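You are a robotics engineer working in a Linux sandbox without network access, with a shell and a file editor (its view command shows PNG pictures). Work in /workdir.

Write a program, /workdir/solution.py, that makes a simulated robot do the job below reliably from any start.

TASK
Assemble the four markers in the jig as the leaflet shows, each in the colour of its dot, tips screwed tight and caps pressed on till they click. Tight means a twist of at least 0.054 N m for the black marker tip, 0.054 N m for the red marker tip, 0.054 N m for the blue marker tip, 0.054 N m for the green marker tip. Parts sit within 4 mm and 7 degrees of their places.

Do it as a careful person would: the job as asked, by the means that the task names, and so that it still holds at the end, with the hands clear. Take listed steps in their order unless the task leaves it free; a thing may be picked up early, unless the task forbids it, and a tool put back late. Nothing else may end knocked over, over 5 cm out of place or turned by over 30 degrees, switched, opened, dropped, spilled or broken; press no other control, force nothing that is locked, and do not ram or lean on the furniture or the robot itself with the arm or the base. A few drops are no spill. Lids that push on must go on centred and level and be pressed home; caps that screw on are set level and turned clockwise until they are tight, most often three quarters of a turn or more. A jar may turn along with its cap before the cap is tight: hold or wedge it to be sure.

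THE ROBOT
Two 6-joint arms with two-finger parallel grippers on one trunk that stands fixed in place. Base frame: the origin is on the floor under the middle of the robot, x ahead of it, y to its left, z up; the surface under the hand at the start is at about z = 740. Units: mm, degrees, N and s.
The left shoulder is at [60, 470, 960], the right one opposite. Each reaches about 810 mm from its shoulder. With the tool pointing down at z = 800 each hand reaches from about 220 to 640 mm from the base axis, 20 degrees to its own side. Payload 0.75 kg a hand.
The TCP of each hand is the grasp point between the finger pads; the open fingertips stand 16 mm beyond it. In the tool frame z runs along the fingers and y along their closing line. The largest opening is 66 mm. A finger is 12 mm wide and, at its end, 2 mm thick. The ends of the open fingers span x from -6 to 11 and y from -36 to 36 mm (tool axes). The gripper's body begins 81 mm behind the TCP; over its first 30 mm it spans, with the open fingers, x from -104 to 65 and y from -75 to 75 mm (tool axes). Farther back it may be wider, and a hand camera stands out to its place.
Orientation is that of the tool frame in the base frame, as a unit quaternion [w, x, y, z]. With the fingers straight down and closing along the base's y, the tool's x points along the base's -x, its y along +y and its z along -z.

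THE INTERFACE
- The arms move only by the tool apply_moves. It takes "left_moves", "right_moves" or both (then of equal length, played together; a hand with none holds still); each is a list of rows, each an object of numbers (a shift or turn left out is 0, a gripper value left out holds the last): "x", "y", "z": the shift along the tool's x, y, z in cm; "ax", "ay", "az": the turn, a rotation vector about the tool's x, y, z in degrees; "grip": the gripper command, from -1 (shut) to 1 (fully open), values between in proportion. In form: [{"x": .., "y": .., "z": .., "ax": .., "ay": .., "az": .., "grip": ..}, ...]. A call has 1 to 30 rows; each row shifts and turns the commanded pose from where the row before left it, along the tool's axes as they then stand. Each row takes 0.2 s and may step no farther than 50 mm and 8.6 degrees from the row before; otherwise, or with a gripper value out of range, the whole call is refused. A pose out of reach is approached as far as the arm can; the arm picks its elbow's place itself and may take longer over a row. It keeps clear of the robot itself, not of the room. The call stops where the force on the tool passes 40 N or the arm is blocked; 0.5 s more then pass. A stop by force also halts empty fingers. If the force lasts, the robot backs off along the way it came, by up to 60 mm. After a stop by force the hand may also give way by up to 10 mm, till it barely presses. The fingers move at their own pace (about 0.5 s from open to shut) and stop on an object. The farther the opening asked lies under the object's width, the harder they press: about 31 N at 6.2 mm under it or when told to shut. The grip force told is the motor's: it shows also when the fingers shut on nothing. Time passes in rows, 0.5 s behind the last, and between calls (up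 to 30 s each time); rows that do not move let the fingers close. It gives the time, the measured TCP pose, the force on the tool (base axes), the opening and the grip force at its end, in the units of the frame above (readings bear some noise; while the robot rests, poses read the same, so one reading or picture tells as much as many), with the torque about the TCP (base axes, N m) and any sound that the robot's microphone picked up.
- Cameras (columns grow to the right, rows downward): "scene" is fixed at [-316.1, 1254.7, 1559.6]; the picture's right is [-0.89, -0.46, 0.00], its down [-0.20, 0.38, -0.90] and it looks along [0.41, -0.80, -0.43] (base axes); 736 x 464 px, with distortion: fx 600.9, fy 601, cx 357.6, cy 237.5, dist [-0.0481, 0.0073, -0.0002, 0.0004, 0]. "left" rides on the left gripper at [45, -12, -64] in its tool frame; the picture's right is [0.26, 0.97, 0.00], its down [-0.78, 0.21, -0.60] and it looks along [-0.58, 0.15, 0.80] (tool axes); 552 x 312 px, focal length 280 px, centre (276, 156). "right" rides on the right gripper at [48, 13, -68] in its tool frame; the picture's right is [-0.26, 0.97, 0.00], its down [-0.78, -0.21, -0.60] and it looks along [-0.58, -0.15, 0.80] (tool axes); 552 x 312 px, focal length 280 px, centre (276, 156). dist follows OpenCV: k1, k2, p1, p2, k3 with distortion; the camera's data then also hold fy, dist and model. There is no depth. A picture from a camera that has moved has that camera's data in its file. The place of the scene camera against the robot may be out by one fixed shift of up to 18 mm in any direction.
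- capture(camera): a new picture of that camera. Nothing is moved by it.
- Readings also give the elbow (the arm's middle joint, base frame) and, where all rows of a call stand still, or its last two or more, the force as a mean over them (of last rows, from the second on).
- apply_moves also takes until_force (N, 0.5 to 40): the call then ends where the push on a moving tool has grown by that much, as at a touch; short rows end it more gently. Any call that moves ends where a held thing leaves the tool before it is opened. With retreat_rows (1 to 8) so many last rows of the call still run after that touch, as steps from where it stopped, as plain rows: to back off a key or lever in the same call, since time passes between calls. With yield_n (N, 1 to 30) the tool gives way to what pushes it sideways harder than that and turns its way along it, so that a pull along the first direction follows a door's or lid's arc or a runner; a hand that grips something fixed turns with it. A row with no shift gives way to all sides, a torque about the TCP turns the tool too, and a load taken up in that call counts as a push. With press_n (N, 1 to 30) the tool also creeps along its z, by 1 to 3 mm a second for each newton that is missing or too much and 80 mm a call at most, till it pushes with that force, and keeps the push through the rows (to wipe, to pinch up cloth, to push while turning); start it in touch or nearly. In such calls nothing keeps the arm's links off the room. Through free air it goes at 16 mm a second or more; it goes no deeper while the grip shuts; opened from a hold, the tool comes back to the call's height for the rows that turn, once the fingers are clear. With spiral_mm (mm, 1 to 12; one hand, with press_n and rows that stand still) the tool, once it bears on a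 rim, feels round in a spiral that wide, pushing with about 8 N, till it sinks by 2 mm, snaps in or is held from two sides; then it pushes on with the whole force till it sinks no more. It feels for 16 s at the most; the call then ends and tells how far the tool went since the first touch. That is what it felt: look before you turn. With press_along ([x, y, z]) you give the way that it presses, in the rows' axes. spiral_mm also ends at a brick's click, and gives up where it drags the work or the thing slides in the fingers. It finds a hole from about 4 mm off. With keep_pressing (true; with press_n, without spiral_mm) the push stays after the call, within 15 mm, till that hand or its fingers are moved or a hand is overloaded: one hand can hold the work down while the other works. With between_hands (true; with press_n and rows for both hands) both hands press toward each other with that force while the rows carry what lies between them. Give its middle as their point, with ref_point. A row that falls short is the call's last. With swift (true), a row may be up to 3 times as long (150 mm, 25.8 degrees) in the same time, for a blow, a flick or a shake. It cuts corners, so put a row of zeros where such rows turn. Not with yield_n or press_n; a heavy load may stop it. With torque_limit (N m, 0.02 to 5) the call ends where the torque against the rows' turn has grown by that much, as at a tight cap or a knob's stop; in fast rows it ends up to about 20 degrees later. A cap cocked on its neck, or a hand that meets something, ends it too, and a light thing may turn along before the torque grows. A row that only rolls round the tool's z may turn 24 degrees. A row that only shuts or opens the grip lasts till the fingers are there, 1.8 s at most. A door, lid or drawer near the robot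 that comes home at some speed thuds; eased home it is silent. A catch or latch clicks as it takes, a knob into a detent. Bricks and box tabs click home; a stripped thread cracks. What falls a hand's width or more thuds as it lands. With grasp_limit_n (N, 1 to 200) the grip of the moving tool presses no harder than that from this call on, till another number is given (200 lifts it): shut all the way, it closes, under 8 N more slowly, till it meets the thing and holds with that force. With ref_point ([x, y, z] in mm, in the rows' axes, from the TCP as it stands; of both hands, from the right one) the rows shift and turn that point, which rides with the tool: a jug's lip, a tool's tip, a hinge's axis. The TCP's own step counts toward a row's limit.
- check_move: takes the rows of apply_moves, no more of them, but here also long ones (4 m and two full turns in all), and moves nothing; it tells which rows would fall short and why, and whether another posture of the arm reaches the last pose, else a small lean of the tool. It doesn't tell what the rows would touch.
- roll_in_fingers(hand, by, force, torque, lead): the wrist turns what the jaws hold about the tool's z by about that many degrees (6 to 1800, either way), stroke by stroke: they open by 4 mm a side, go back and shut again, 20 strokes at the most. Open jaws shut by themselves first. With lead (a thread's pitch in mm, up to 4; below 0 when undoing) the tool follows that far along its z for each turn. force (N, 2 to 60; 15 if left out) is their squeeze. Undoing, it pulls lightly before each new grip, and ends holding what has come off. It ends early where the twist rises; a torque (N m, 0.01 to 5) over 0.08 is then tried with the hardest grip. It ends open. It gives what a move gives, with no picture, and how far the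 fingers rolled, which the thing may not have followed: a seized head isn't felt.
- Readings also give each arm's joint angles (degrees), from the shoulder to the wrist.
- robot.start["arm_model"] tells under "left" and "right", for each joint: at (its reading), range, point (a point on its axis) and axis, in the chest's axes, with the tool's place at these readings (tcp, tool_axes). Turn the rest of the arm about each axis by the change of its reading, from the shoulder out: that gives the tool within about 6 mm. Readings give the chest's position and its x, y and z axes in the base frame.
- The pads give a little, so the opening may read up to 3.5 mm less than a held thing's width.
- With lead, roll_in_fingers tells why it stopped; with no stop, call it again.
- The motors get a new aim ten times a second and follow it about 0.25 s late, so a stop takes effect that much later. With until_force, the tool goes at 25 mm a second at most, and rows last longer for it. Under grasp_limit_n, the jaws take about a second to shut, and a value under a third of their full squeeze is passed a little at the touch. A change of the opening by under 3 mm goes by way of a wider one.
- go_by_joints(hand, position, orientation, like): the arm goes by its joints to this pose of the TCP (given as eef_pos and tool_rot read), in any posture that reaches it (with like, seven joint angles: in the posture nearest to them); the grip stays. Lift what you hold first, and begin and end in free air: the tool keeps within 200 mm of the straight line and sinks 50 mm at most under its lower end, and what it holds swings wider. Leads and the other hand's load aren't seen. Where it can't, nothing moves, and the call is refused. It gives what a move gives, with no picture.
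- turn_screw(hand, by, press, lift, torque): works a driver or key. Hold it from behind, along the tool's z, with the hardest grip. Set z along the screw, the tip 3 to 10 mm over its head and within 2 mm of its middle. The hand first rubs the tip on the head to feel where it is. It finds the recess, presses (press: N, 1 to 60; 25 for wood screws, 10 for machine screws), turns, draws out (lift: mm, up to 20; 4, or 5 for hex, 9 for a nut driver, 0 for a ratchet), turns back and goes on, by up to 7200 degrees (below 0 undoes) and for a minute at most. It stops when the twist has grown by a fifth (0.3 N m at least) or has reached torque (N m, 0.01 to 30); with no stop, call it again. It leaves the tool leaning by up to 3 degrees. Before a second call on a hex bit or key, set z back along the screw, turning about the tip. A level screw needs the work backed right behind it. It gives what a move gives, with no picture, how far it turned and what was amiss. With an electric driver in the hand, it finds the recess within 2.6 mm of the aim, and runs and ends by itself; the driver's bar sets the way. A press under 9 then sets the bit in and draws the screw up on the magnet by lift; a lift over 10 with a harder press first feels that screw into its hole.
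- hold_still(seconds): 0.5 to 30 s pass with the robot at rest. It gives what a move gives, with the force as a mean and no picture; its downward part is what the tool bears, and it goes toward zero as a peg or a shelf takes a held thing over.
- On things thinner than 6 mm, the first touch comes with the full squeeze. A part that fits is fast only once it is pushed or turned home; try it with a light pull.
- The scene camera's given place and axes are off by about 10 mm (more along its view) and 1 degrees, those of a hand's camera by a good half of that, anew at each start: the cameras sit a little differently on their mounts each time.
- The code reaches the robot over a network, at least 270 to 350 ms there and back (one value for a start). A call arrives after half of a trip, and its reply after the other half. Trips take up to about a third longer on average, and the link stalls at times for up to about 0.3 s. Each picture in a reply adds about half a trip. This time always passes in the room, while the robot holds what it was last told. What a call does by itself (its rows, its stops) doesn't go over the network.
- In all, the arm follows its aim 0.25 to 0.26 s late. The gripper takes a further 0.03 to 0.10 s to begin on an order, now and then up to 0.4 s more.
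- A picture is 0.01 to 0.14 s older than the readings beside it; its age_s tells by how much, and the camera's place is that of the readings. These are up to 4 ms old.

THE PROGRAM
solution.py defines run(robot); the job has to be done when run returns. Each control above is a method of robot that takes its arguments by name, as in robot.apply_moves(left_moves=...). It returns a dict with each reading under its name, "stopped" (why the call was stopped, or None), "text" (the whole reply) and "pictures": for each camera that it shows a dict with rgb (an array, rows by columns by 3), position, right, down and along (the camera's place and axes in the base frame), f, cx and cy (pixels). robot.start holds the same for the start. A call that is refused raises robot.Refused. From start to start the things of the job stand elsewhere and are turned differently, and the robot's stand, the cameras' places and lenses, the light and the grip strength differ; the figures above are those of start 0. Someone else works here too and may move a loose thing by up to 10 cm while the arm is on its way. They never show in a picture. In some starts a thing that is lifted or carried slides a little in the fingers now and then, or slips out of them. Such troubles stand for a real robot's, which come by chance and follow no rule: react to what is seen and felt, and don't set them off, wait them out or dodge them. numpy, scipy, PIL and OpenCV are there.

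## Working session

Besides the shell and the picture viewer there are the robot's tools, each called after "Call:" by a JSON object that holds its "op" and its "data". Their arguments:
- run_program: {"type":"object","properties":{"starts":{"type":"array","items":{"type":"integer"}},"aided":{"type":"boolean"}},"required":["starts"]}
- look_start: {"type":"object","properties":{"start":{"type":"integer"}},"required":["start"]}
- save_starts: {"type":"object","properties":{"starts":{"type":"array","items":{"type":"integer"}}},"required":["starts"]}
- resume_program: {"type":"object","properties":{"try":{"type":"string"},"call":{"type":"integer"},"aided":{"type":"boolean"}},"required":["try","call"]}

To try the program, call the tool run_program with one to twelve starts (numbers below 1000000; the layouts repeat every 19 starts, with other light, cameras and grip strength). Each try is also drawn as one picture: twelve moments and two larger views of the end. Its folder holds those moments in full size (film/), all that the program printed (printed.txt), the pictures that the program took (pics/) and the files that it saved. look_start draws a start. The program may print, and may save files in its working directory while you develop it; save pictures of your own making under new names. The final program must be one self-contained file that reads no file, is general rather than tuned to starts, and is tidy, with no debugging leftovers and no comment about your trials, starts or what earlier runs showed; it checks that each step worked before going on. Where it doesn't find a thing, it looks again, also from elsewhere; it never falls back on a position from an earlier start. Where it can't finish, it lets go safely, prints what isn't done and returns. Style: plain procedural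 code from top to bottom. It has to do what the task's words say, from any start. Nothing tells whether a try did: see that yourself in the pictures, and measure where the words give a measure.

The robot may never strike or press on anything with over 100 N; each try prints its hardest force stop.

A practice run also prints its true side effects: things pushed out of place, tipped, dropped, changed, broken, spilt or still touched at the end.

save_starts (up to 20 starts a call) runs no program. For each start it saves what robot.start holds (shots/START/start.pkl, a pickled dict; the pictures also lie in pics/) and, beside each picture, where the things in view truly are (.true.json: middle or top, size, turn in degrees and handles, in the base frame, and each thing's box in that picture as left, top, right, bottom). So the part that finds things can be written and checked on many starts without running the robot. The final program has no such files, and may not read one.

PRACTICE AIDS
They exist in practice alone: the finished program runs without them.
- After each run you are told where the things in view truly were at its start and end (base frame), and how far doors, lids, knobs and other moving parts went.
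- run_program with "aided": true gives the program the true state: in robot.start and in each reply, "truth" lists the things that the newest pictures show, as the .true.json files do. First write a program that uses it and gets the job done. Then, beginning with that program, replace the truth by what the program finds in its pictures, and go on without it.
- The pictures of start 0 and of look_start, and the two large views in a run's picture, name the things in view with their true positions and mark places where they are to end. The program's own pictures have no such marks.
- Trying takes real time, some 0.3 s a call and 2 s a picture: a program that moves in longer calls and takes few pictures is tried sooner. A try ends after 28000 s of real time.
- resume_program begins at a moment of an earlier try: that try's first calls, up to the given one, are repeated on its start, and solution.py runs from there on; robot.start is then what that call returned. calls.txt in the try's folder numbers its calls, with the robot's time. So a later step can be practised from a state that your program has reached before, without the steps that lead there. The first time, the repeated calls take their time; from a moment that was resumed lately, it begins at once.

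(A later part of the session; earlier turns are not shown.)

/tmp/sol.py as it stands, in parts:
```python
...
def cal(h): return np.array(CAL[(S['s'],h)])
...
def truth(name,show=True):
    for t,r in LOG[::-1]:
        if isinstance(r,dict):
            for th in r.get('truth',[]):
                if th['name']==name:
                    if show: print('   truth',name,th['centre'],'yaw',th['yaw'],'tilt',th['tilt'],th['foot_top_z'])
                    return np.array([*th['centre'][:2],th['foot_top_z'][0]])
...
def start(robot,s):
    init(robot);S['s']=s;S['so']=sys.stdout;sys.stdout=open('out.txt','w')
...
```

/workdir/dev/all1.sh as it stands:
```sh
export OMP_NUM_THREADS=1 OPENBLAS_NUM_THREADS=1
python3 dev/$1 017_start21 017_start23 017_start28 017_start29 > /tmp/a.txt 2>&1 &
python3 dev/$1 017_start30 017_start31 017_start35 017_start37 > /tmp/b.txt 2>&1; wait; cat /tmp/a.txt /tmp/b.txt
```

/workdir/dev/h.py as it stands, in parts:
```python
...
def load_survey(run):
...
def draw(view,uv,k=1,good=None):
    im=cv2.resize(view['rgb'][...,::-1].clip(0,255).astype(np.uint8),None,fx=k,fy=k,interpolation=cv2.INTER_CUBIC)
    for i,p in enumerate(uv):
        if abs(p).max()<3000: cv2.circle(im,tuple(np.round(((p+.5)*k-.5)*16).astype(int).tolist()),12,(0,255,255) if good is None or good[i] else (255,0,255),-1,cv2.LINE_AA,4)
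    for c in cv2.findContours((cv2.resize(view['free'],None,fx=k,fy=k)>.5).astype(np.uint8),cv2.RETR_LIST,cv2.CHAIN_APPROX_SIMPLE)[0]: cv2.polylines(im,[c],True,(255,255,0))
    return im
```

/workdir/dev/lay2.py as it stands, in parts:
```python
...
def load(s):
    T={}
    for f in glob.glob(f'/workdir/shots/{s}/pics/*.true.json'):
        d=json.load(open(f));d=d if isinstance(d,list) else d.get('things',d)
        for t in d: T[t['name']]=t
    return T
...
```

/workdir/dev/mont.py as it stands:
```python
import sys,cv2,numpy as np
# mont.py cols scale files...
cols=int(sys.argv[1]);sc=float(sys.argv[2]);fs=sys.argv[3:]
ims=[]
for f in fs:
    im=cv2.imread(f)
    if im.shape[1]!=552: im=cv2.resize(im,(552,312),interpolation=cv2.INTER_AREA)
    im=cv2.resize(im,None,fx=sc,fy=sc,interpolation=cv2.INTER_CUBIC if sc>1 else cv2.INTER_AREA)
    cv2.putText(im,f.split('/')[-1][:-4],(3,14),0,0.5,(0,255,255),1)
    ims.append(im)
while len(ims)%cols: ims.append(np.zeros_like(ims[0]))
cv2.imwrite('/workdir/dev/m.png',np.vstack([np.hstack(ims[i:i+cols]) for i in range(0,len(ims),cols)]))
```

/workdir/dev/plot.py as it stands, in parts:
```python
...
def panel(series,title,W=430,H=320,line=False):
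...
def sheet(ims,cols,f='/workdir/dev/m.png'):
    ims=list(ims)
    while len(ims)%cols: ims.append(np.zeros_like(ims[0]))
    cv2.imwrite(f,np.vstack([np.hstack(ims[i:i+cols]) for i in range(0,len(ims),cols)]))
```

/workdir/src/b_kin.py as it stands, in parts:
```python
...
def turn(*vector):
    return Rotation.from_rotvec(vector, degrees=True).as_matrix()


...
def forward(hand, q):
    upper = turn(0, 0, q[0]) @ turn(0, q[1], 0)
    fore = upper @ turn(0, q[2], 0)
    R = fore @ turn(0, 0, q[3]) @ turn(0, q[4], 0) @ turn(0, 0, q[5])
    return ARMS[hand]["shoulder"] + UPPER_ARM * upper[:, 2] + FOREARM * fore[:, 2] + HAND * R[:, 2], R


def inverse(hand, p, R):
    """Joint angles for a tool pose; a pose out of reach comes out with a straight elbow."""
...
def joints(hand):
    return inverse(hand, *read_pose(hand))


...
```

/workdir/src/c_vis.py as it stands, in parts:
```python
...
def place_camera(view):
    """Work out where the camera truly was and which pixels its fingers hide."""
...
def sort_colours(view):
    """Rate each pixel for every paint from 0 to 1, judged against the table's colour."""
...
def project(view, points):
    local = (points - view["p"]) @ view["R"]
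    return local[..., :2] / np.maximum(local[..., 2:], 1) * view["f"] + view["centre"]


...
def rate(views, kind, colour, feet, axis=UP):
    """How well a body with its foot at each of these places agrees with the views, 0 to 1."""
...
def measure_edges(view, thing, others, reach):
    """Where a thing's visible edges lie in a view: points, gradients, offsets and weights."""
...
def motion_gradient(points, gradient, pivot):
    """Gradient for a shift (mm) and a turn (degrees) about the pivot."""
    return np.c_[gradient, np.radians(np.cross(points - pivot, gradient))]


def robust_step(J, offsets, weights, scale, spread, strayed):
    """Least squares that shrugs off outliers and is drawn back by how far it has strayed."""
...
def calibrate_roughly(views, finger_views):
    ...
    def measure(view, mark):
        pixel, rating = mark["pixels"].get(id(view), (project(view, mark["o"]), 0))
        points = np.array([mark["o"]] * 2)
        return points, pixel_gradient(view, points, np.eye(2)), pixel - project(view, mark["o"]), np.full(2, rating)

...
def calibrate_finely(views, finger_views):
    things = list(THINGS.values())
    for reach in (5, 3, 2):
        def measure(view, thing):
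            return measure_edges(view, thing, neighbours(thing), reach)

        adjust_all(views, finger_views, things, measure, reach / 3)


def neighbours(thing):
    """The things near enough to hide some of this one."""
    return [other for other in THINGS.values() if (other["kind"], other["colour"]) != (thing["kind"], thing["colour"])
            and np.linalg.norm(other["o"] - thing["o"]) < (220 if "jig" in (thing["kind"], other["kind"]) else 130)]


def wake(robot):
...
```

```bash
cd /workdir && cat /tmp/b.txt | grep '^   [lr]' ; cat > dev/t4.py <<'EOF'
exec(open('/workdir/dev/h.py').read())
run=sys.argv[1]
V,T=load_survey(run);A,TH=pickle.load(open(f'/workdir/runs/{run}/cal.pkl','rb'));THINGS.update(TH)
for h in ARMS: ARMS[h].update(A[h])
for v in V: place_camera(v);sort_colours(v)
for k in PARTS:
    for c in COLOURS:
        print(k,c,rate(V,k,c,THINGS[k,c]['o'][None]),np.array([rate([v],k,c,THINGS[k,c]['o'][None])[0] for v in V]))
ims=[]
for v in V:
    M=[measure_edges(v,t,neighbours(t),2) for t in THINGS.values()];P=np.vstack([m[0] for m in M]);w=np.concatenate([m[3] for m in M])
    ims.append(draw(v,project(v,P),1,w>0))
sheet([ims[int(i)] for i in sys.argv[2].split(',')],3)
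EOF
python3 dev/t4.py 017_start30 1,2,3,4,5,6,9,10,11,12,13,14
```

```text
   l [ 7.1 -4.   1.7  0.7  0.   0.   1.6 -0.1 -0.1 -4.   0.7 -0.9  0.   3.3  0.1] rough off 3.3
   r [-1.4 -3.4  0.2 -0.7  0.5 -0.1 -1.3 -0.6  0.4  5.4 -1.5 -0.1 -0.  -3.3  1.2] rough off 3.3
   l [-3.  -2.6 -2.9  0.4 -0.2  0.5  0.8  0.2 -0.5 -1.4  0.1  2.7  0.1  0.8 -0.4] rough off 0.9
   r [-4.4 -2.2  0.4 -0.1 -0.1 -0.2 -0.3 -0.1 -0.1  1.8 -2.6  4.1 -0.1 -0.8  1.1] rough off 1.4
   l [ 0.3  2.4  3.  -0.2  0.4  0.1  0.6 -0.3  0.1 -1.5  0.5  0.9  0.   1.  -0.8] rough off 0.9
   r [ 0.8  4.  -2.7 -0.2  0.2 -0.  -0.3  0.1  0.6  1.2 -1.  -2.4 -0.  -1.   2.7] rough off 3.0
   l [-1.2 -3.7  5.6 -0.2  0.1  0.2 -0.8  0.5 -0.4  2.6  0.9  1.4 -0.1 -1.3 -0.1] rough off 1.2
   r [-13.   -9.5   6.6   0.3  -0.5  -0.2   0.3  -0.1   0.2  -1.2   0.2   3.9   0.1   1.3  -0.3] rough off 1.2
barrel black [0.66] [0.   0.   0.   0.69 0.   0.   0.58 0.   0.   0.   0.76 0.64 0.87 0.   0.53 0.  ]
barrel red [0.9] [0.9  0.   0.94 0.   0.   0.9  0.   0.81 0.   0.   0.   0.95 0.   0.   0.   0.  ]
barrel blue [0.72] [0.   0.   0.9  0.84 0.73 0.   0.44 0.   0.   0.   0.   0.92 0.   0.   0.83 0.  ]
barrel green [0.9] [0.   0.93 0.95 0.95 0.   0.   0.65 0.88 0.   0.   0.   0.94 0.95 0.   0.   0.  ]
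core black [0.87] [0.83 0.89 0.   0.92 0.   0.93 0.6  0.93 0.   0.   0.   0.94 0.   0.   0.   0.  ]
core red [0.85] [0.   0.94 0.94 0.   0.   0.92 0.27 0.95 0.   0.   0.   0.95 0.   0.   0.95 0.  ]
core blue [0.92] [0.94 0.94 0.   0.   0.   0.89 0.85 0.95 0.   0.   0.   0.93 0.   0.   0.   0.  ]
core green [0.87] [0.   0.94 0.94 0.94 0.   0.93 0.4  0.95 0.   0.   0.   0.95 0.   0.   0.   0.  ]
tip black [0.68] [0.   0.   0.   0.   0.   0.   0.   0.   0.9  0.   0.94 0.   0.   0.39 0.   0.  ]
tip red [0.85] [0.   0.   0.   0.92 0.   0.   0.   0.   0.92 0.9  0.   0.   0.   0.85 0.65 0.  ]
tip blue [0.68] [0.   0.   0.   0.84 0.   0.   0.57 0.   0.78 0.78 0.   0.   0.   0.45 0.22 0.94]
tip green [0.56] [0.   0.   0.   0.89 0.   0.   0.01 0.   0.   0.91 0.93 0.93 0.   0.2  0.01 0.57]
cap black [0.83] [0.   0.   0.   0.71 0.95 0.   0.65 0.   0.86 0.85 0.82 0.   0.   0.   0.89 0.86]
cap red [0.83] [0.   0.   0.   0.87 0.   0.   0.   0.   0.   0.89 0.85 0.82 0.79 0.39 0.   0.94]
cap blue [0.7] [0.   0.   0.   0.75 0.   0.   0.   0.   0.87 0.   0.   0.   0.   0.62 0.   0.  ]
cap green [0.85] [0.   0.   0.   0.85 0.   0.   0.84 0.   0.   0.93 0.89 0.87 0.   0.4  0.93 0.  ]
```

View /workdir/dev/m.png

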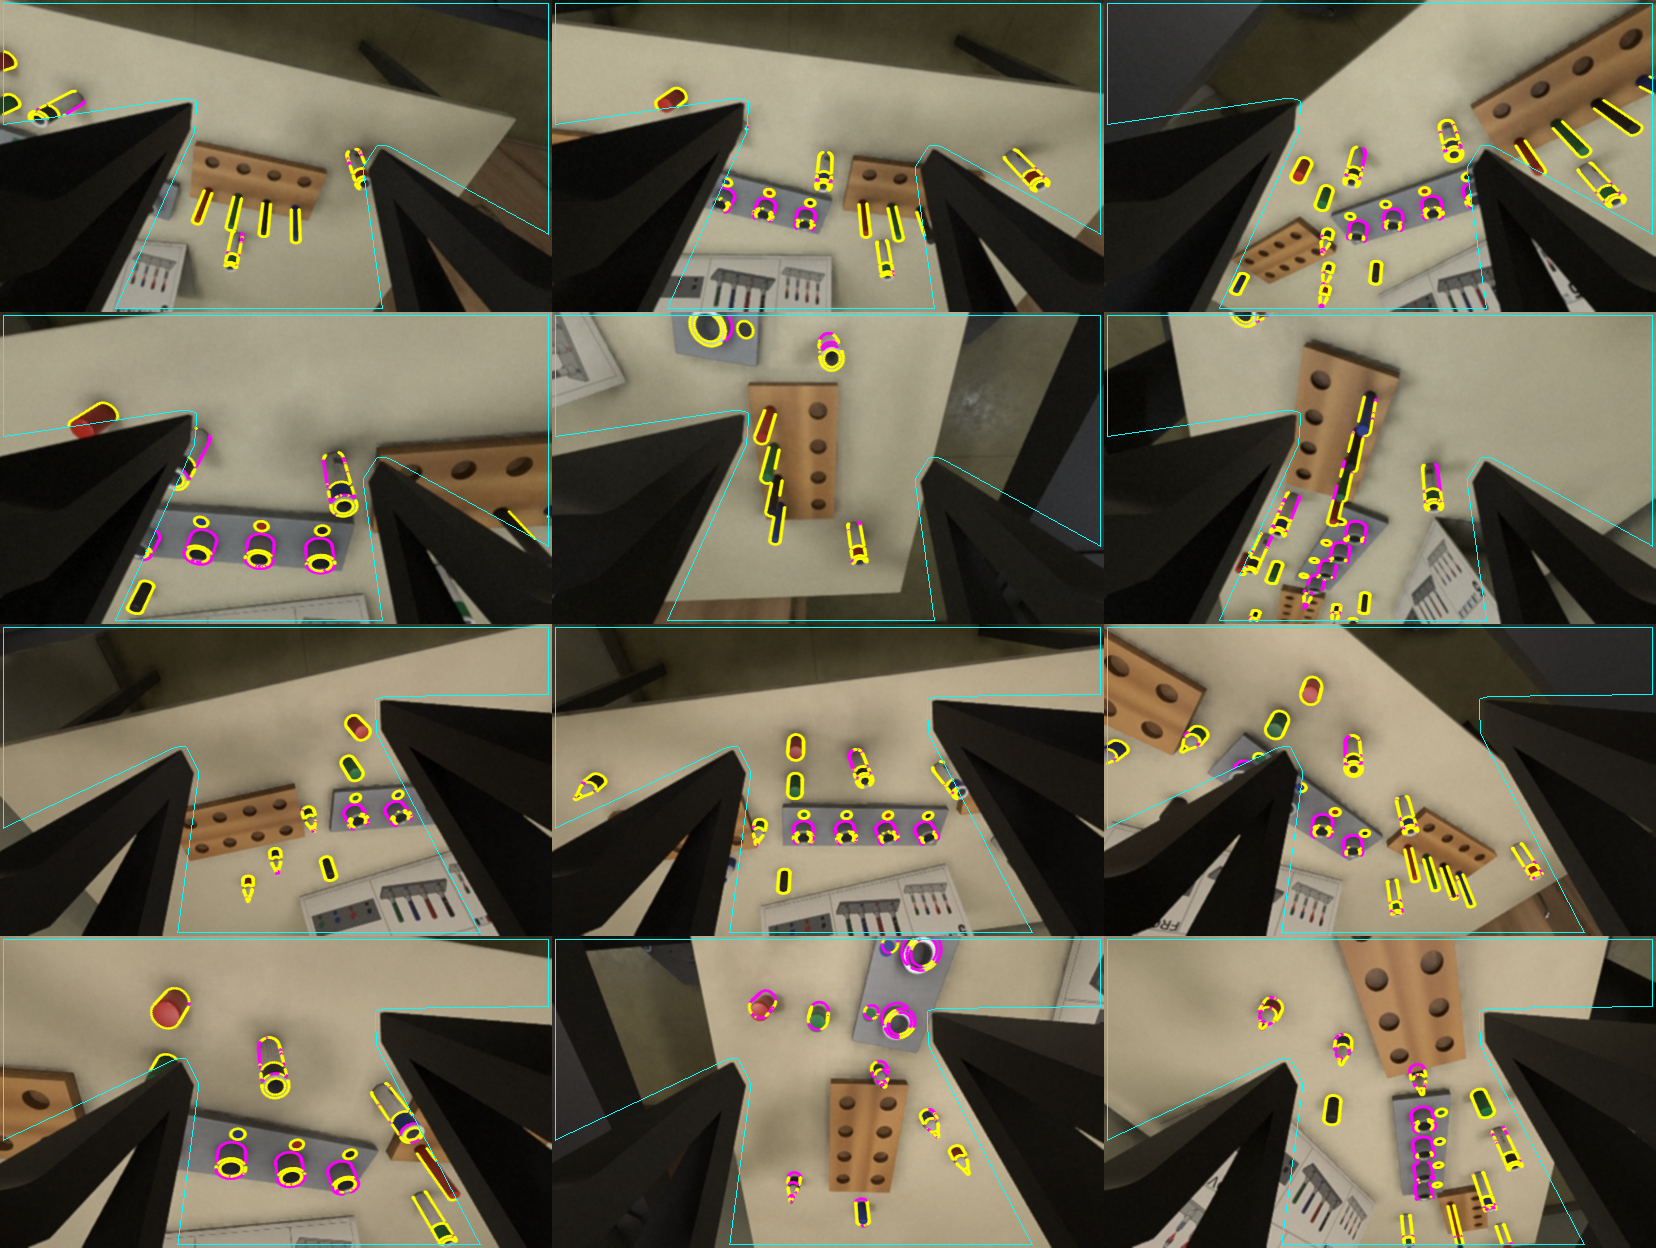

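```bash
cd /workdir && sed -i 's/np.full(2, rating)$/np.full(2, 10 * rating)/; s/for reach in (5, 3, 2):/for reach in (5, 4, 3, 2):/' src/c_vis.py && sh dev/all1.sh t1.py
```

```text
017_start21 time 2 4 2 wrong [] shift [ 2.27 -0.71] rot 0.04 scale 0.9984 res max 1.8 [207. 194. 165.] [186. 172. 144.]
  best [0.86 0.86 0.88 0.76 0.75 0.94 0.67 0.88 0.85 0.92 0.77 0.91 0.77 0.89 0.79 0.88] 
  next [0.29 0.13 0.13 0.08 0.17 0.16 0.19 0.19 0.26 0.31 0.44 0.23 0.21 0.09 0.16 0.09]
   l [-2.9  0.7 -1.5 -0.4  0.1  0.   1.   0.3 -0.2 -3.3 -0.8  2.7  0.1  2.   2.9] rough off 3.2
   r [ 1.4  4.3 -1.7 -0.4 -0.6 -0.5 -0.1 -0.2  0.3  0.6 -1.3  0.7 -0.1 -2.   0.9] rough off 1.4
017_start23 time 2 4 2 wrong [] shift [ 0.44 -0.41] rot -0.14 scale 0.9986 res max 1.0 [174. 162. 131.] [181. 173. 145.]
  best [0.88 0.85 0.62 0.86 0.77 0.94 0.79 0.85 0.9  0.92 0.8  0.87 0.81 0.85 0.74 0.82] 
  next [0.27 0.11 0.09 0.1  0.13 0.13 0.28 0.2  0.22 0.24 0.25 0.31 0.11 0.1  0.09 0.08]
   l [ 2.1 -2.7 -6.2 -0.1  0.4  0.5  0.7 -0.2 -0.  -1.7  0.7  0.8  0.3 -0.7 -0.2] rough off 0.7
   r [-0.7 -3.  -5.9  0.1  0.  -0.   1.5  0.1 -0.  -4.3 -0.6 -2.2 -0.3  0.7  0.5] rough off 0.9
017_start28 time 2 4 2 wrong [] shift [-0.97 -3.65] rot 0.10 scale 0.9986 res max 1.1 [157. 152. 131.] [166. 157. 132.]
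  best [0.57 0.91 0.78 0.76 0.73 0.9  0.65 0.83 0.8  0.83 0.81 0.84 0.74 0.83 0.74 0.87] 
  next [0.22 0.13 0.12 0.08 0.23 0.17 0.12 0.16 0.17 0.29 0.35 0.43 0.13 0.08 0.09 0.13]
   l [ 3.3  4.3 -5.7 -0.2  0.2 -0.1 -0.1  0.3 -0.4 -0.2  0.5  1.1  0.1 -0.8 -0.5] rough off 1.9
   r [-0.  -5.2 -4.3 -0.  -0.1  0.2  1.2  0.5 -0.4 -4.6  1.   1.9 -0.1  0.8 -0.6] rough off 1.3
017_start29 time 2 5 2 wrong [] shift [-2.99  0.68] rot -0.15 scale 0.9991 res max 1.4 [167. 176. 157.] [168. 161. 139.]
  best [0.43 0.93 0.85 0.64 0.84 0.82 0.93 0.86 0.89 0.93 0.87 0.91 0.74 0.94 0.87 0.91] 
  next [0.32 0.12 0.11 0.1  0.18 0.15 0.13 0.19 0.27 0.29 0.3  0.27 0.17 0.08 0.08 0.07]
   l [ 3.7  7.7 -2.8 -0.1  0.1  0.4  0.8 -0.2  0.  -2.2  1.6  1.2  0.1  1.7 -0.2] rough off 1.4
   r [-1.7 -1.4 -3.7  0.4 -0.  -0.1 -0.2 -0.1  0.5  1.1 -0.3  1.1 -0.1 -1.7  2.7] rough off 3.4
017_start30 time 2 5 2 wrong [] shift [1.89 2.98] rot -0.28 scale 0.9987 res max 1.6 [171. 164. 140.] [177. 163. 135.]
  best [0.55 0.83 0.56 0.87 0.88 0.84 0.86 0.85 0.73 0.84 0.67 0.57 0.73 0.78 0.65 0.79] 
  next [0.23 0.14 0.13 0.12 0.14 0.19 0.42 0.13 0.18 0.31 0.31 0.19 0.15 0.09 0.09 0.07]
   l [ 7.1 -4.   1.7  0.7  0.   0.   1.5 -0.1 -0.1 -4.   0.7 -0.9  0.   3.4  0.2] rough off 2.7
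   r [-1.5 -3.4  0.2 -0.7  0.6 -0.2 -1.3 -0.6  0.6  5.4 -1.6 -0.  -0.  -3.4  2. ] rough off 2.7
017_start31 time 2 4 2 wrong [] shift [6.63 2.33] rot -0.46 scale 0.9992 res max 1.6 [180. 178. 155.] [177. 165. 136.]
  best [0.8  0.49 0.88 0.43 0.86 0.83 0.91 0.87 0.69 0.93 0.82 0.81 0.79 0.56 0.67 0.64] 
  next [0.33 0.12 0.14 0.1  0.16 0.22 0.38 0.2  0.25 0.29 0.3  0.27 0.13 0.11 0.08 0.07]
   l [-3.  -2.6 -2.9  0.4 -0.2  0.5  0.8  0.2 -0.5 -1.4  0.1  2.7  0.1  0.8 -0.4] rough off 0.8
   r [-4.3 -2.2  0.4 -0.1 -0.1 -0.2 -0.3 -0.1 -0.1  1.8 -2.6  4.1 -0.1 -0.8  1.1] rough off 2.0
017_start35 time 2 4 2 wrong [] shift [-0.78  0.46] rot -0.11 scale 1.0004 res max 0.8 [202. 191. 160.] [184. 177. 148.]
  best [0.53 0.59 0.42 0.68 0.85 0.93 0.86 0.9  0.81 0.81 0.6  0.82 0.37 0.83 0.66 0.86] 
  next [0.32 0.14 0.12 0.14 0.25 0.15 0.41 0.16 0.29 0.4  0.38 0.33 0.14 0.09 0.22 0.07]
   l [ 0.3  2.4  3.  -0.2  0.4  0.1  0.6 -0.3  0.1 -1.5  0.5  0.9  0.   1.  -0.8] rough off 0.8
   r [ 0.8  4.  -2.7 -0.2  0.2 -0.  -0.3  0.1  0.6  1.2 -1.  -2.4 -0.  -1.   2.7] rough off 2.9
017_start37 time 2 4 2 wrong [] shift [-1.44  0.13] rot -0.06 scale 0.9983 res max 1.6 [166. 159. 137.] [168. 158. 135.]
  best [0.79 0.71 0.8  0.92 0.64 0.81 0.74 0.68 0.56 0.82 0.85 0.94 0.42 0.81 0.81 0.9 ] 
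  next [0.38 0.12 0.14 0.12 0.3  0.22 0.18 0.13 0.31 0.29 0.31 0.23 0.15 0.19 0.09 0.12]
   l [-1.2 -3.7  5.6 -0.2  0.1  0.2 -0.8  0.5 -0.4  2.6  0.9  1.4 -0.1 -1.3 -0.1] rough off 1.1
   r [-13.   -9.5   6.6   0.3  -0.5  -0.2   0.3  -0.1   0.2  -1.2   0.2   3.9   0.1   1.3  -0.3] rough off 0.4
```

```bash
cd /workdir && cat > dev/t5.py <<'EOF'
exec(open('/workdir/dev/h.py').read())
np.set_printoptions(precision=1)
for run in sys.argv[1:]:
    V,T=load_survey(run);A,TH=pickle.load(open(f'/workdir/runs/{run}/cal.pkl','rb'));THINGS.update(TH)
    for h in ARMS: ARMS[h].update(A[h])
    out=[]
    for v in V:
        place_camera(v);sort_colours(v);tot=np.zeros(6)
        for reach in (5,3,2,2):
            M=[measure_edges(v,t,neighbours(t),reach) for t in THINGS.values()];P,G,o,w=(np.concatenate(c) for c in zip(*M))
            st=robust_step(-motion_gradient(P,G,v['p']),o,w,reach/3,np.array([5,5,5,2,2,2.]),tot);tot+=st
            v['p']=v['p']+st[:3];v['R']=turn(*st[3:])@v['R']
        out.append(tot)
    out=np.array(out);print(run,'shift',np.linalg.norm(out[:,:3],axis=1),'\n       turn',np.linalg.norm(out[:,3:],axis=1))
    if run=='017_start30':
        for v,o in zip(V,out): print(v['q'],o)
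EOF
sh dev/all1.sh t5.py
```

```text
017_start21 shift [0.6 0.9 0.9 1.8 0.7 1.3 0.5 0.3 0.6 0.2 0.7 0.3 0.9 1.  1.3 0.5] 
       turn [0.1 0.2 0.1 0.3 0.2 0.2 0.1 0.1 0.1 0.  0.1 0.  0.2 0.2 0.2 0.1]
017_start23 shift [1.  0.7 0.9 0.2 0.2 1.1 0.6 0.1 1.4 0.8 1.  0.6 1.3 1.4 1.  0.8] 
       turn [0.1 0.1 0.1 0.  0.  0.2 0.1 0.  0.1 0.  0.1 0.1 0.2 0.2 0.1 0.1]
017_start28 shift [1.3 0.5 0.8 0.9 0.2 0.7 0.4 1.  1.  0.8 0.4 0.2 0.5 1.3 1.2 0.4] 
       turn [0.2 0.1 0.1 0.1 0.  0.1 0.1 0.1 0.1 0.1 0.1 0.  0.1 0.4 0.1 0.1]
017_start29 shift [1.1 0.9 0.8 2.  0.6 1.2 2.  0.4 0.6 0.7 2.5 1.5 1.4 1.1 1.7 0.5] 
       turn [0.2 0.2 0.1 0.2 0.1 0.3 0.2 0.2 0.1 0.  0.3 0.2 0.3 0.1 0.3 0.1]
017_start30 shift [1.6 0.5 0.8 0.6 0.7 1.  1.5 1.3 1.6 1.8 1.2 1.7 0.4 4.6 4.1 1.8] 
       turn [0.3 0.1 0.1 0.1 0.1 0.2 0.1 0.2 0.2 0.2 0.1 0.3 0.1 1.  0.5 0.3]
[-19.4 -17.2 106.3  -2.3  95.3 -19.4] [-1.   1.2  0.1 -0.2 -0.2  0. ]
[-50.9  -3.9  94.5  -0.2  89.1 -46. ] [ 0.5  0.2 -0.1 -0.   0.1  0. ]
[-64.5  22.7  63.4   0.1  93.5 -54.4] [ 0.5  0.6  0.1 -0.1  0.  -0. ]
[-57.   20.8  67.7   0.1  92.2  -2. ] [ 0.5  0.3  0.2 -0.   0.1 -0. ]
[-56.6  39.4  62.8   0.1  77.7 -31.2] [ 0.5  0.4  0.2 -0.1  0.1 -0. ]
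[ -44.3   64.2    0.    -0.2  115.6 -119.2] [ 0.9  0.2  0.3 -0.1  0.2  0.1]
[-4.5 33.  60.  -1.  88.1 85.6] [ 0.4  1.2 -0.9 -0.1  0.1 -0. ]
[-22.8  -5.4 117.7  -4.8  53.5  14.6] [ 0.5 -0.2  1.2 -0.   0.2  0.1]
[ 18.9 -17.7 106.7   2.2  95.4  19.2] [ 0.6  0.2  1.5 -0.1  0.2  0. ]
[50.3 -4.  94.8  0.4 89.1 45.3] [ 0.9 -1.   1.3  0.1  0.2  0.1]
[64.9 22.5 63.3 -0.3 93.7 54.7] [-0.6 -0.9 -0.4  0.1 -0.1  0. ]
[57.2 21.4 67.3 -0.1 92.4  2.2] [-0.2 -1.7  0.2  0.3 -0.  -0. ]
[56.7 40.  61.6 -0.1 78.6 31.2] [-0.1 -0.2 -0.2  0.1  0.  -0. ]
[ 44.4  60.4   7.6   0.1 111.6 119.1] [ 0.3 -1.2  4.4  0.9 -0.2 -0.4]
[  4.7  33.1  60.6   0.8  87.8 -85.5] [ 0.2 -3.3 -2.5  0.5  0.1  0. ]
[ 23.2  -4.8 117.5   4.6  53.2 -14.3] [ 1.2 -0.8  1.   0.1  0.2  0.1]
017_start31 shift [0.7 0.6 1.4 0.5 0.1 0.3 1.1 1.6 1.4 1.  0.8 1.2 0.4 0.7 1.6 0.5] 
       turn [0.1 0.1 0.2 0.1 0.  0.1 0.1 0.2 0.2 0.1 0.1 0.2 0.1 0.7 0.2 0.2]
017_start35 shift [1.4 1.8 1.3 2.2 0.2 1.1 2.1 1.3 0.6 0.7 2.4 2.  1.8 1.6 1.3 0.6] 
       turn [0.2 0.3 0.2 0.3 0.  0.1 0.3 0.3 0.1 0.1 0.3 0.3 0.4 0.3 0.1 0.1]
017_start37 shift [0.6 1.  0.7 0.7 0.3 1.6 0.3 0.6 0.3 0.9 1.1 1.1 0.5 1.  1.4 1.3] 
       turn [0.2 0.1 0.1 0.2 0.1 0.3 0.1 0.2 0.1 0.1 0.1 0.2 0.1 0.2 0.2 0.2]
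```

```bash
cd /workdir && ls runs/008_start3/pics/*.png runs/010_start3/pics/*.png runs/016_start3/pics/*.png | sed 's/.*runs.//; s/_start3.pics//' | tr '\n' ' '; python3 - <<'EOF'
import pickle
s=pickle.load(open('/workdir/shots/3/start.pkl','rb'))
for h in ('left','right'):
    m=s['arm_model'][h]
    print(h,[(j['at'],j['range']) for j in m['joints']] if 'joints' in m else m)
print([k for k in s])
EOF
```

```text
008/000_left.png 008/000_right.png 008/000_scene.png 008/005_left.png 008/015_left.png 008/018_left.png 008/020_left.png 008/030_left.png 008/032_right.png 008/034_right.png 008/037_right.png 008/039_right.png 008/041_right.png 008/046_right.png 008/050_left.png 008/060_left.png 008/062_left.png 008/065_left.png 008/069_left.png 008/070_right.png 008/072_right.png 008/075_right.png 008/077_right.png 008/081_right.png 010/083_scene.png 010/090_right.png 010/099_right.png 010/101_right.png 010/104_right.png 010/114_right.png 010/116_right.png 010/120_right.png 010/125_left.png 010/128_left.png 010/130_left.png 010/132_left.png 010/145_left.png 010/147_left.png 010/150_left.png 010/152_left.png 010/154_left.png 010/155_right.png 016/365_left.png 016/373_left.png 016/375_left.png 016/378_left.png 016/387_left.png 016/389_left.png 016/391_left.png 016/393_left.png 016/395_left.png 016/396_left.png 016/400_left.png 016/403_right.png 016/412_right.png 016/414_right.png 016/416_right.png 016/419_right.png 016/421_right.png 016/423_right.png 016/425_right.png 016/427_right.png 016/429_right.png 016/431_right.png 016/433_right.png left {'at': [43.85, 21.4, 0.0, 80.8, 0.04, 78.46, 43.74], 'range': [[-175.0, 175.0], [-104.0, 70.0], [0.0, 0.0], [2.0, 178.0], [-175.0, 175.0], [-105.0, 126.0], [-175.0, 175.0]], 'point': [[60.0, 470.0, -48.0], [60.0, 470.0, 0.0], [60.0, 470.0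, 0.0], [178.9, 355.7, 257.6], [319.9, 220.3, 215.3], [390.4, 152.6, 194.2], [389.4, 153.4, 89.4]], 'axis': [[0.0, 0.0, -1.0], [0.6928, 0.7211, 0.0], [0.0, 0.0, 0.0], [0.6928, 0.7211, 0.0], [-0.7048, 0.6771, 0.2114], [0.6927, 0.7212, -0.0007], [0.0088, -0.0075, 0.9999]], 'slides': [False, False, False, False, False, False, False], 'tcp': [388.7, 154.1, -5.6], 'tool_axes': [[-1.0, 0.001, 0.008], [0.0011, 1.0, 0.0075], [-0.008, 0.0075, -0.9999]]}
right {'at': [50.14, 7.0, 0.0, 81.3, 0.17, 92.3, 49.97], 'range': [[-175.0, 175.0], [-104.0, 70.0], [0.0, 0.0], [2.0, 178.0], [-175.0, 175.0], [-105.0, 126.0], [-175.0, 175.0]], 'point': [[60.0, -470.0, -48.1], [60.0, -470.0, 0.0], [60.0, -470.0, 0.0], [121.3, -396.6, 290.5], [249.4, -243.1, 296.5], [313.5, -166.4, 299.5], [312.6, -167.0, 194.7]], 'axis': [[0.0, 0.0, 1.0], [-0.7677, 0.6409, 0.0], [0.0, 0.0, 0.0], [-0.7677, 0.6409, 0.0], [0.6406, 0.7673, 0.0298], [-0.7677, 0.6408, 0.0029], [-0.0088, -0.006, -0.9999]], 'slides': [False, False, False, False, False, False, False], 'tcp': [311.8, -167.6, 99.7], 'tool_axes': [[-1.0, -0.0023, 0.008], [-0.0024, 1.0, -0.006], [-0.008, -0.006, -1.0]]}
['stopped', 'text', 'clock', 'left_eef_pos', 'left_tool_rot', 'left_ft_force', 'left_moment', 'left_grip_width', 'left_grip_force', 'left_joint angles', 'left_elbow', 'right_eef_pos', 'right_tool_rot', 'right_ft_force', 'right_moment', 'right_grip_width', 'right_grip_force', 'right_joint angles', 'right_elbow', 'chest position', 'chest axes', 'pictures', 'arm_model']
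```

```bash
cd /workdir && python3 dev/mont.py 3 1 $(for n in 005_left 020_left 030_left 032_right 041_right 046_right 050_left 065_left 069_left 077_right 081_right; do echo runs/008_start3/pics/$n.png; done) runs/010_start3/pics/114_right.png
```

```text
(no output)
```

View /workdir/dev/m.png

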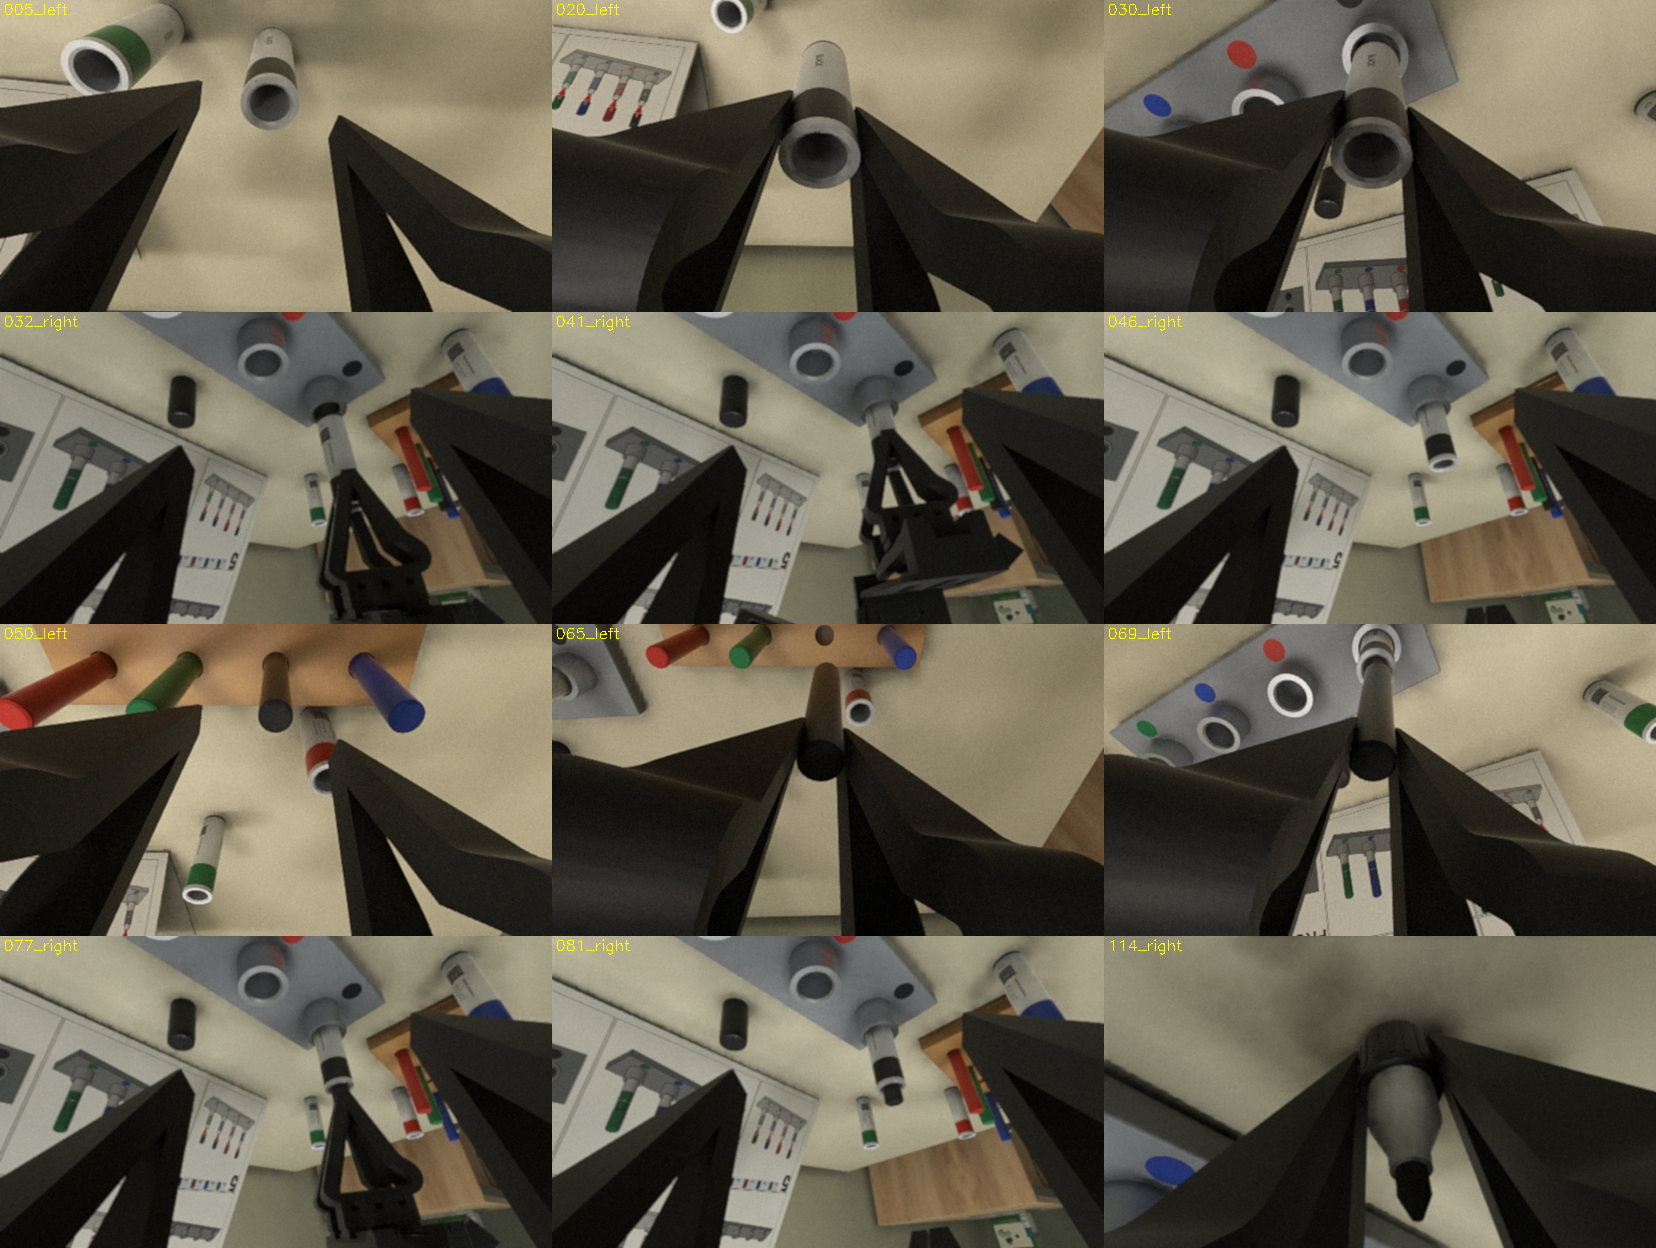

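```bash
cd /workdir && python3 - <<'EOF'
import numpy as np,json,pickle
c=json.load(open('start0/pics/000_scene.json'));print(c)
p=np.array(c['position']);R=np.array([c['right'],c['down'],c['along']]).T
def ray(u,v): return R@np.array([(u-c['cx'])/c['f'],(v-c['cy'])/c['f'],1])
for z in (780,810,834):
  print(z,[ (p+ray(u,v)*(z-p[2])/ray(u,v)[2]).round()[:2].tolist() for u,v in ((278,433),(385,282),(450,200),(520,463))])
T=pickle.load(open('dev/truth.pkl','rb'))
print(type(T),list(T[0])[:30] if isinstance(T[0],dict) else T[0][:2])
EOF
grep -i leaf runs/017_start21/printed.txt | head -3; sed -n 1,12p runs/017_start21/calls.txt | cut -c1-200; tail -2 runs/017_start21/calls.txt | cut -c1-200
```

```text
{'position': [-316.1, 1254.7, 1559.6], 'right': [-0.8883, -0.4593, 0.0], 'down': [-0.1974, 0.3817, -0.903], 'along': [0.4148, -0.8021, -0.4297], 'f': 600.9, 'cx': 357.6, 'cy': 237.5, 'fy': 601.0, 'dist': [-0.0481, 0.0073, -0.0002, 0.0004, 0], 'model': 'radial', 'age_s': 0.082}
780 [[188.0, 590.0], [249.0, 7.0], [291.0, -617.0], [-214.0, 460.0]]
810 [[169.0, 615.0], [227.0, 55.0], [267.0, -545.0], [-218.0, 491.0]]
834 [[154.0, 636.0], [209.0, 93.0], [249.0, -488.0], [-221.0, 515.0]]
<class 'dict'> ['marker jig', 'black ink core', 'red band barrel', 'red ink core', 'blue band barrel', 'blue ink core', 'green band barrel', 'green ink core', 'black marker tip', 'black marker cap', 'red marker tip', 'red marker cap', 'blue marker tip', 'blue marker cap', 'green marker tip', 'green marker cap']
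1 2.3 s apply_moves
2 4.7 s apply_moves
3 5.9 s apply_moves
4 6.3 s capture
5 8.2 s apply_moves
6 8.5 s capture
7 10.5 s apply_moves
8 10.8 s capture
9 13.2 s apply_moves
10 13.5 s capture
11 15.6 s apply_moves
12 15.9 s capture
137 192.4 s apply_moves
138 195.6 s apply_moves
```

```bash
cd /workdir && python3 - <<'EOF'
import numpy as np,json,pickle,cv2
s=pickle.load(open('shots/0/start.pkl','rb'));c=s['pictures']['scene']
im=(255*(c['rgb'][...,::-1]/255.)**0.55).astype(np.uint8);im=cv2.resize(im,None,fx=2,fy=2,interpolation=cv2.INTER_CUBIC)
p=np.array(c['position']);R=np.array([c['right'],c['down'],c['along']]).T
def pr(P):
    l=(np.array(P)-p)@R;x=l[:2]/l[2];x=x*(1-0.048*x@x);return tuple(((x*c['f']+[c['cx'],c['cy']])*2).astype(int).tolist())
for x,col in ((160,(0,0,255)),(200,(0,255,0))):
    for y in range(-640,641,40): cv2.circle(im,pr([x,y,834]),2,col,-1)
cv2.imwrite('dev/m.png',im[200:,400:1400])
EOF
```

```text
(no output)
```

View /workdir/dev/m.png

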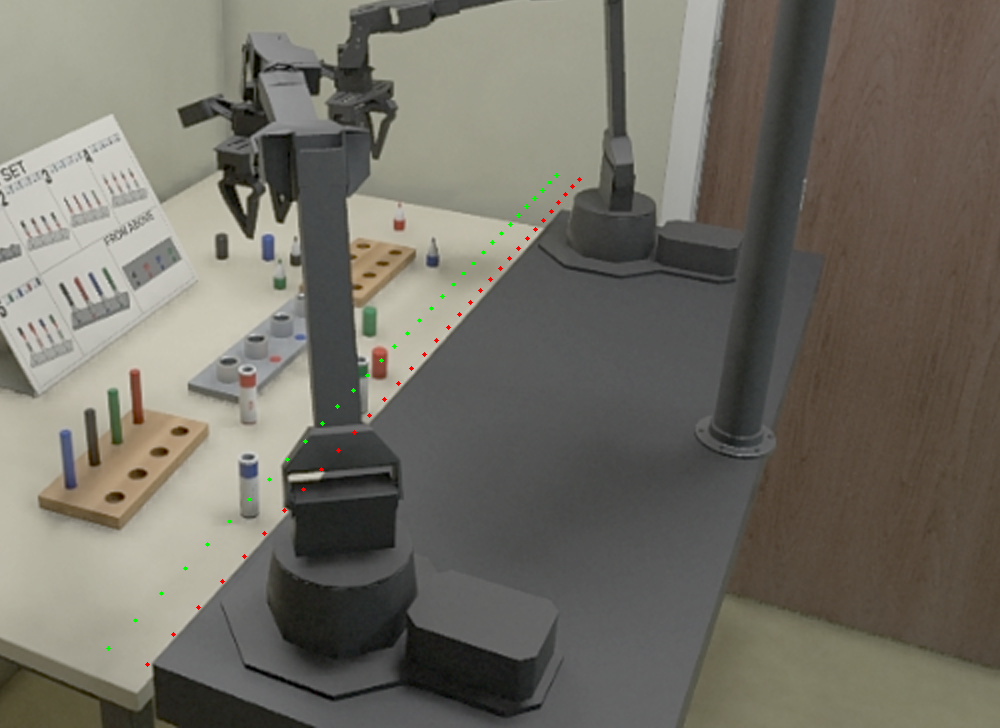

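```bash
cd /workdir && cat > dev/t6.py <<'EOF'
exec(open('/workdir/dev/h.py').read())
def jac(h,q):
    p,R=forward(h,q);J=np.zeros((6,6))
    for j in range(6):
        p2,R2=forward(h,q+1e-3*np.eye(6)[j])
        J[:3,j]=(p2-p)/np.radians(1e-3)/1000;J[3:,j]=Rotation.from_matrix(R2@R.T).as_rotvec()/np.radians(1e-3)
    return J
ser=[[] for j in range(6)]
for s in (21,23,28,29,30,31):
    L=pickle.load(open(f'/workdir/runs/017_start{s}/log.pkl','rb'));wake(types.SimpleNamespace(start=L[0][1]));D={'left':[],'right':[]}
    for t,r in L:
        if t=='move': NOW['reading']=r
        if t=='cmd':
            h=r[0];q=joints(h);qc=inverse(h,r[1],r[2]);rd=NOW['reading']
            if q[2]>20 and qc[2]>20 and q[4]>20: D[h].append(np.r_[q,qc-q,jac(h,q).T@np.r_[rd[h+'_ft_force'],rd[h+'_moment']]])
    for h in D:
        A=np.array(D[h]);out=[]
        for j in range(6):
            X=np.c_[-A[:,12+j],np.ones(len(A)),np.sin(np.radians(A[:,1])),np.sin(np.radians(A[:,1]+A[:,2]))]
            c=np.linalg.lstsq(X,A[:,6+j],rcond=None)[0];out.append(f'{57.3/c[0]:5.0f} ({(A[:,6+j]-X@c).std():.2f})')
            if h=='left': ser[j].append((A[:,6+j],-A[:,12+j]))
        print(s,h[0],len(A),*out)
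sheet([panel(ser[j],f'j{j}: torque vs cmd-q',520,400) for j in range(6)],3)
EOF
python3 dev/t6.py
```

```text
21 l 60   140 (0.22)   153 (0.74)   510 (0.35)   240 (0.26)  1461 (0.36)    11 (0.30)
21 r 60   184 (0.18)   125 (0.71)   501 (0.28)    66 (0.30)  1249 (0.31)    31 (0.28)
23 l 60   190 (0.21)   137 (0.82)   583 (0.34)   178 (0.25) -10595 (0.33)    14 (0.26)
23 r 60   206 (0.17)   127 (0.83)   631 (0.25)    64 (0.31)  7158 (0.27)    31 (0.27)
28 l 60   169 (0.23)   141 (0.74)   464 (0.39)   264 (0.29) -1850 (0.39)    20 (0.33)
28 r 60  1017 (0.17)   154 (0.86)   516 (0.43)   103 (0.29) -1727 (0.34)    22 (0.22)
29 l 60   229 (0.30)   164 (0.75)   794 (0.38)   204 (0.27) 14468 (0.29)    16 (0.36)
29 r 60   556 (0.19)   195 (0.82)   599 (0.47)    96 (0.25) -6993 (0.34)    15 (0.25)
30 l 60   194 (0.20)   285 (0.86)   975 (0.30)   162 (0.27)  4531 (0.36)    18 (0.27)
30 r 60   291 (0.21)   159 (0.82)   577 (0.42)   126 (0.28)  1349 (0.31)    17 (0.25)
31 l 60   108 (0.28)   146 (0.90)   777 (0.59)   801 (0.29) -3943 (0.43)    10 (0.32)
31 r 60   263 (0.20)   176 (0.83)   351 (0.60)   111 (0.28)  -836 (0.42)    33 (0.28)
```

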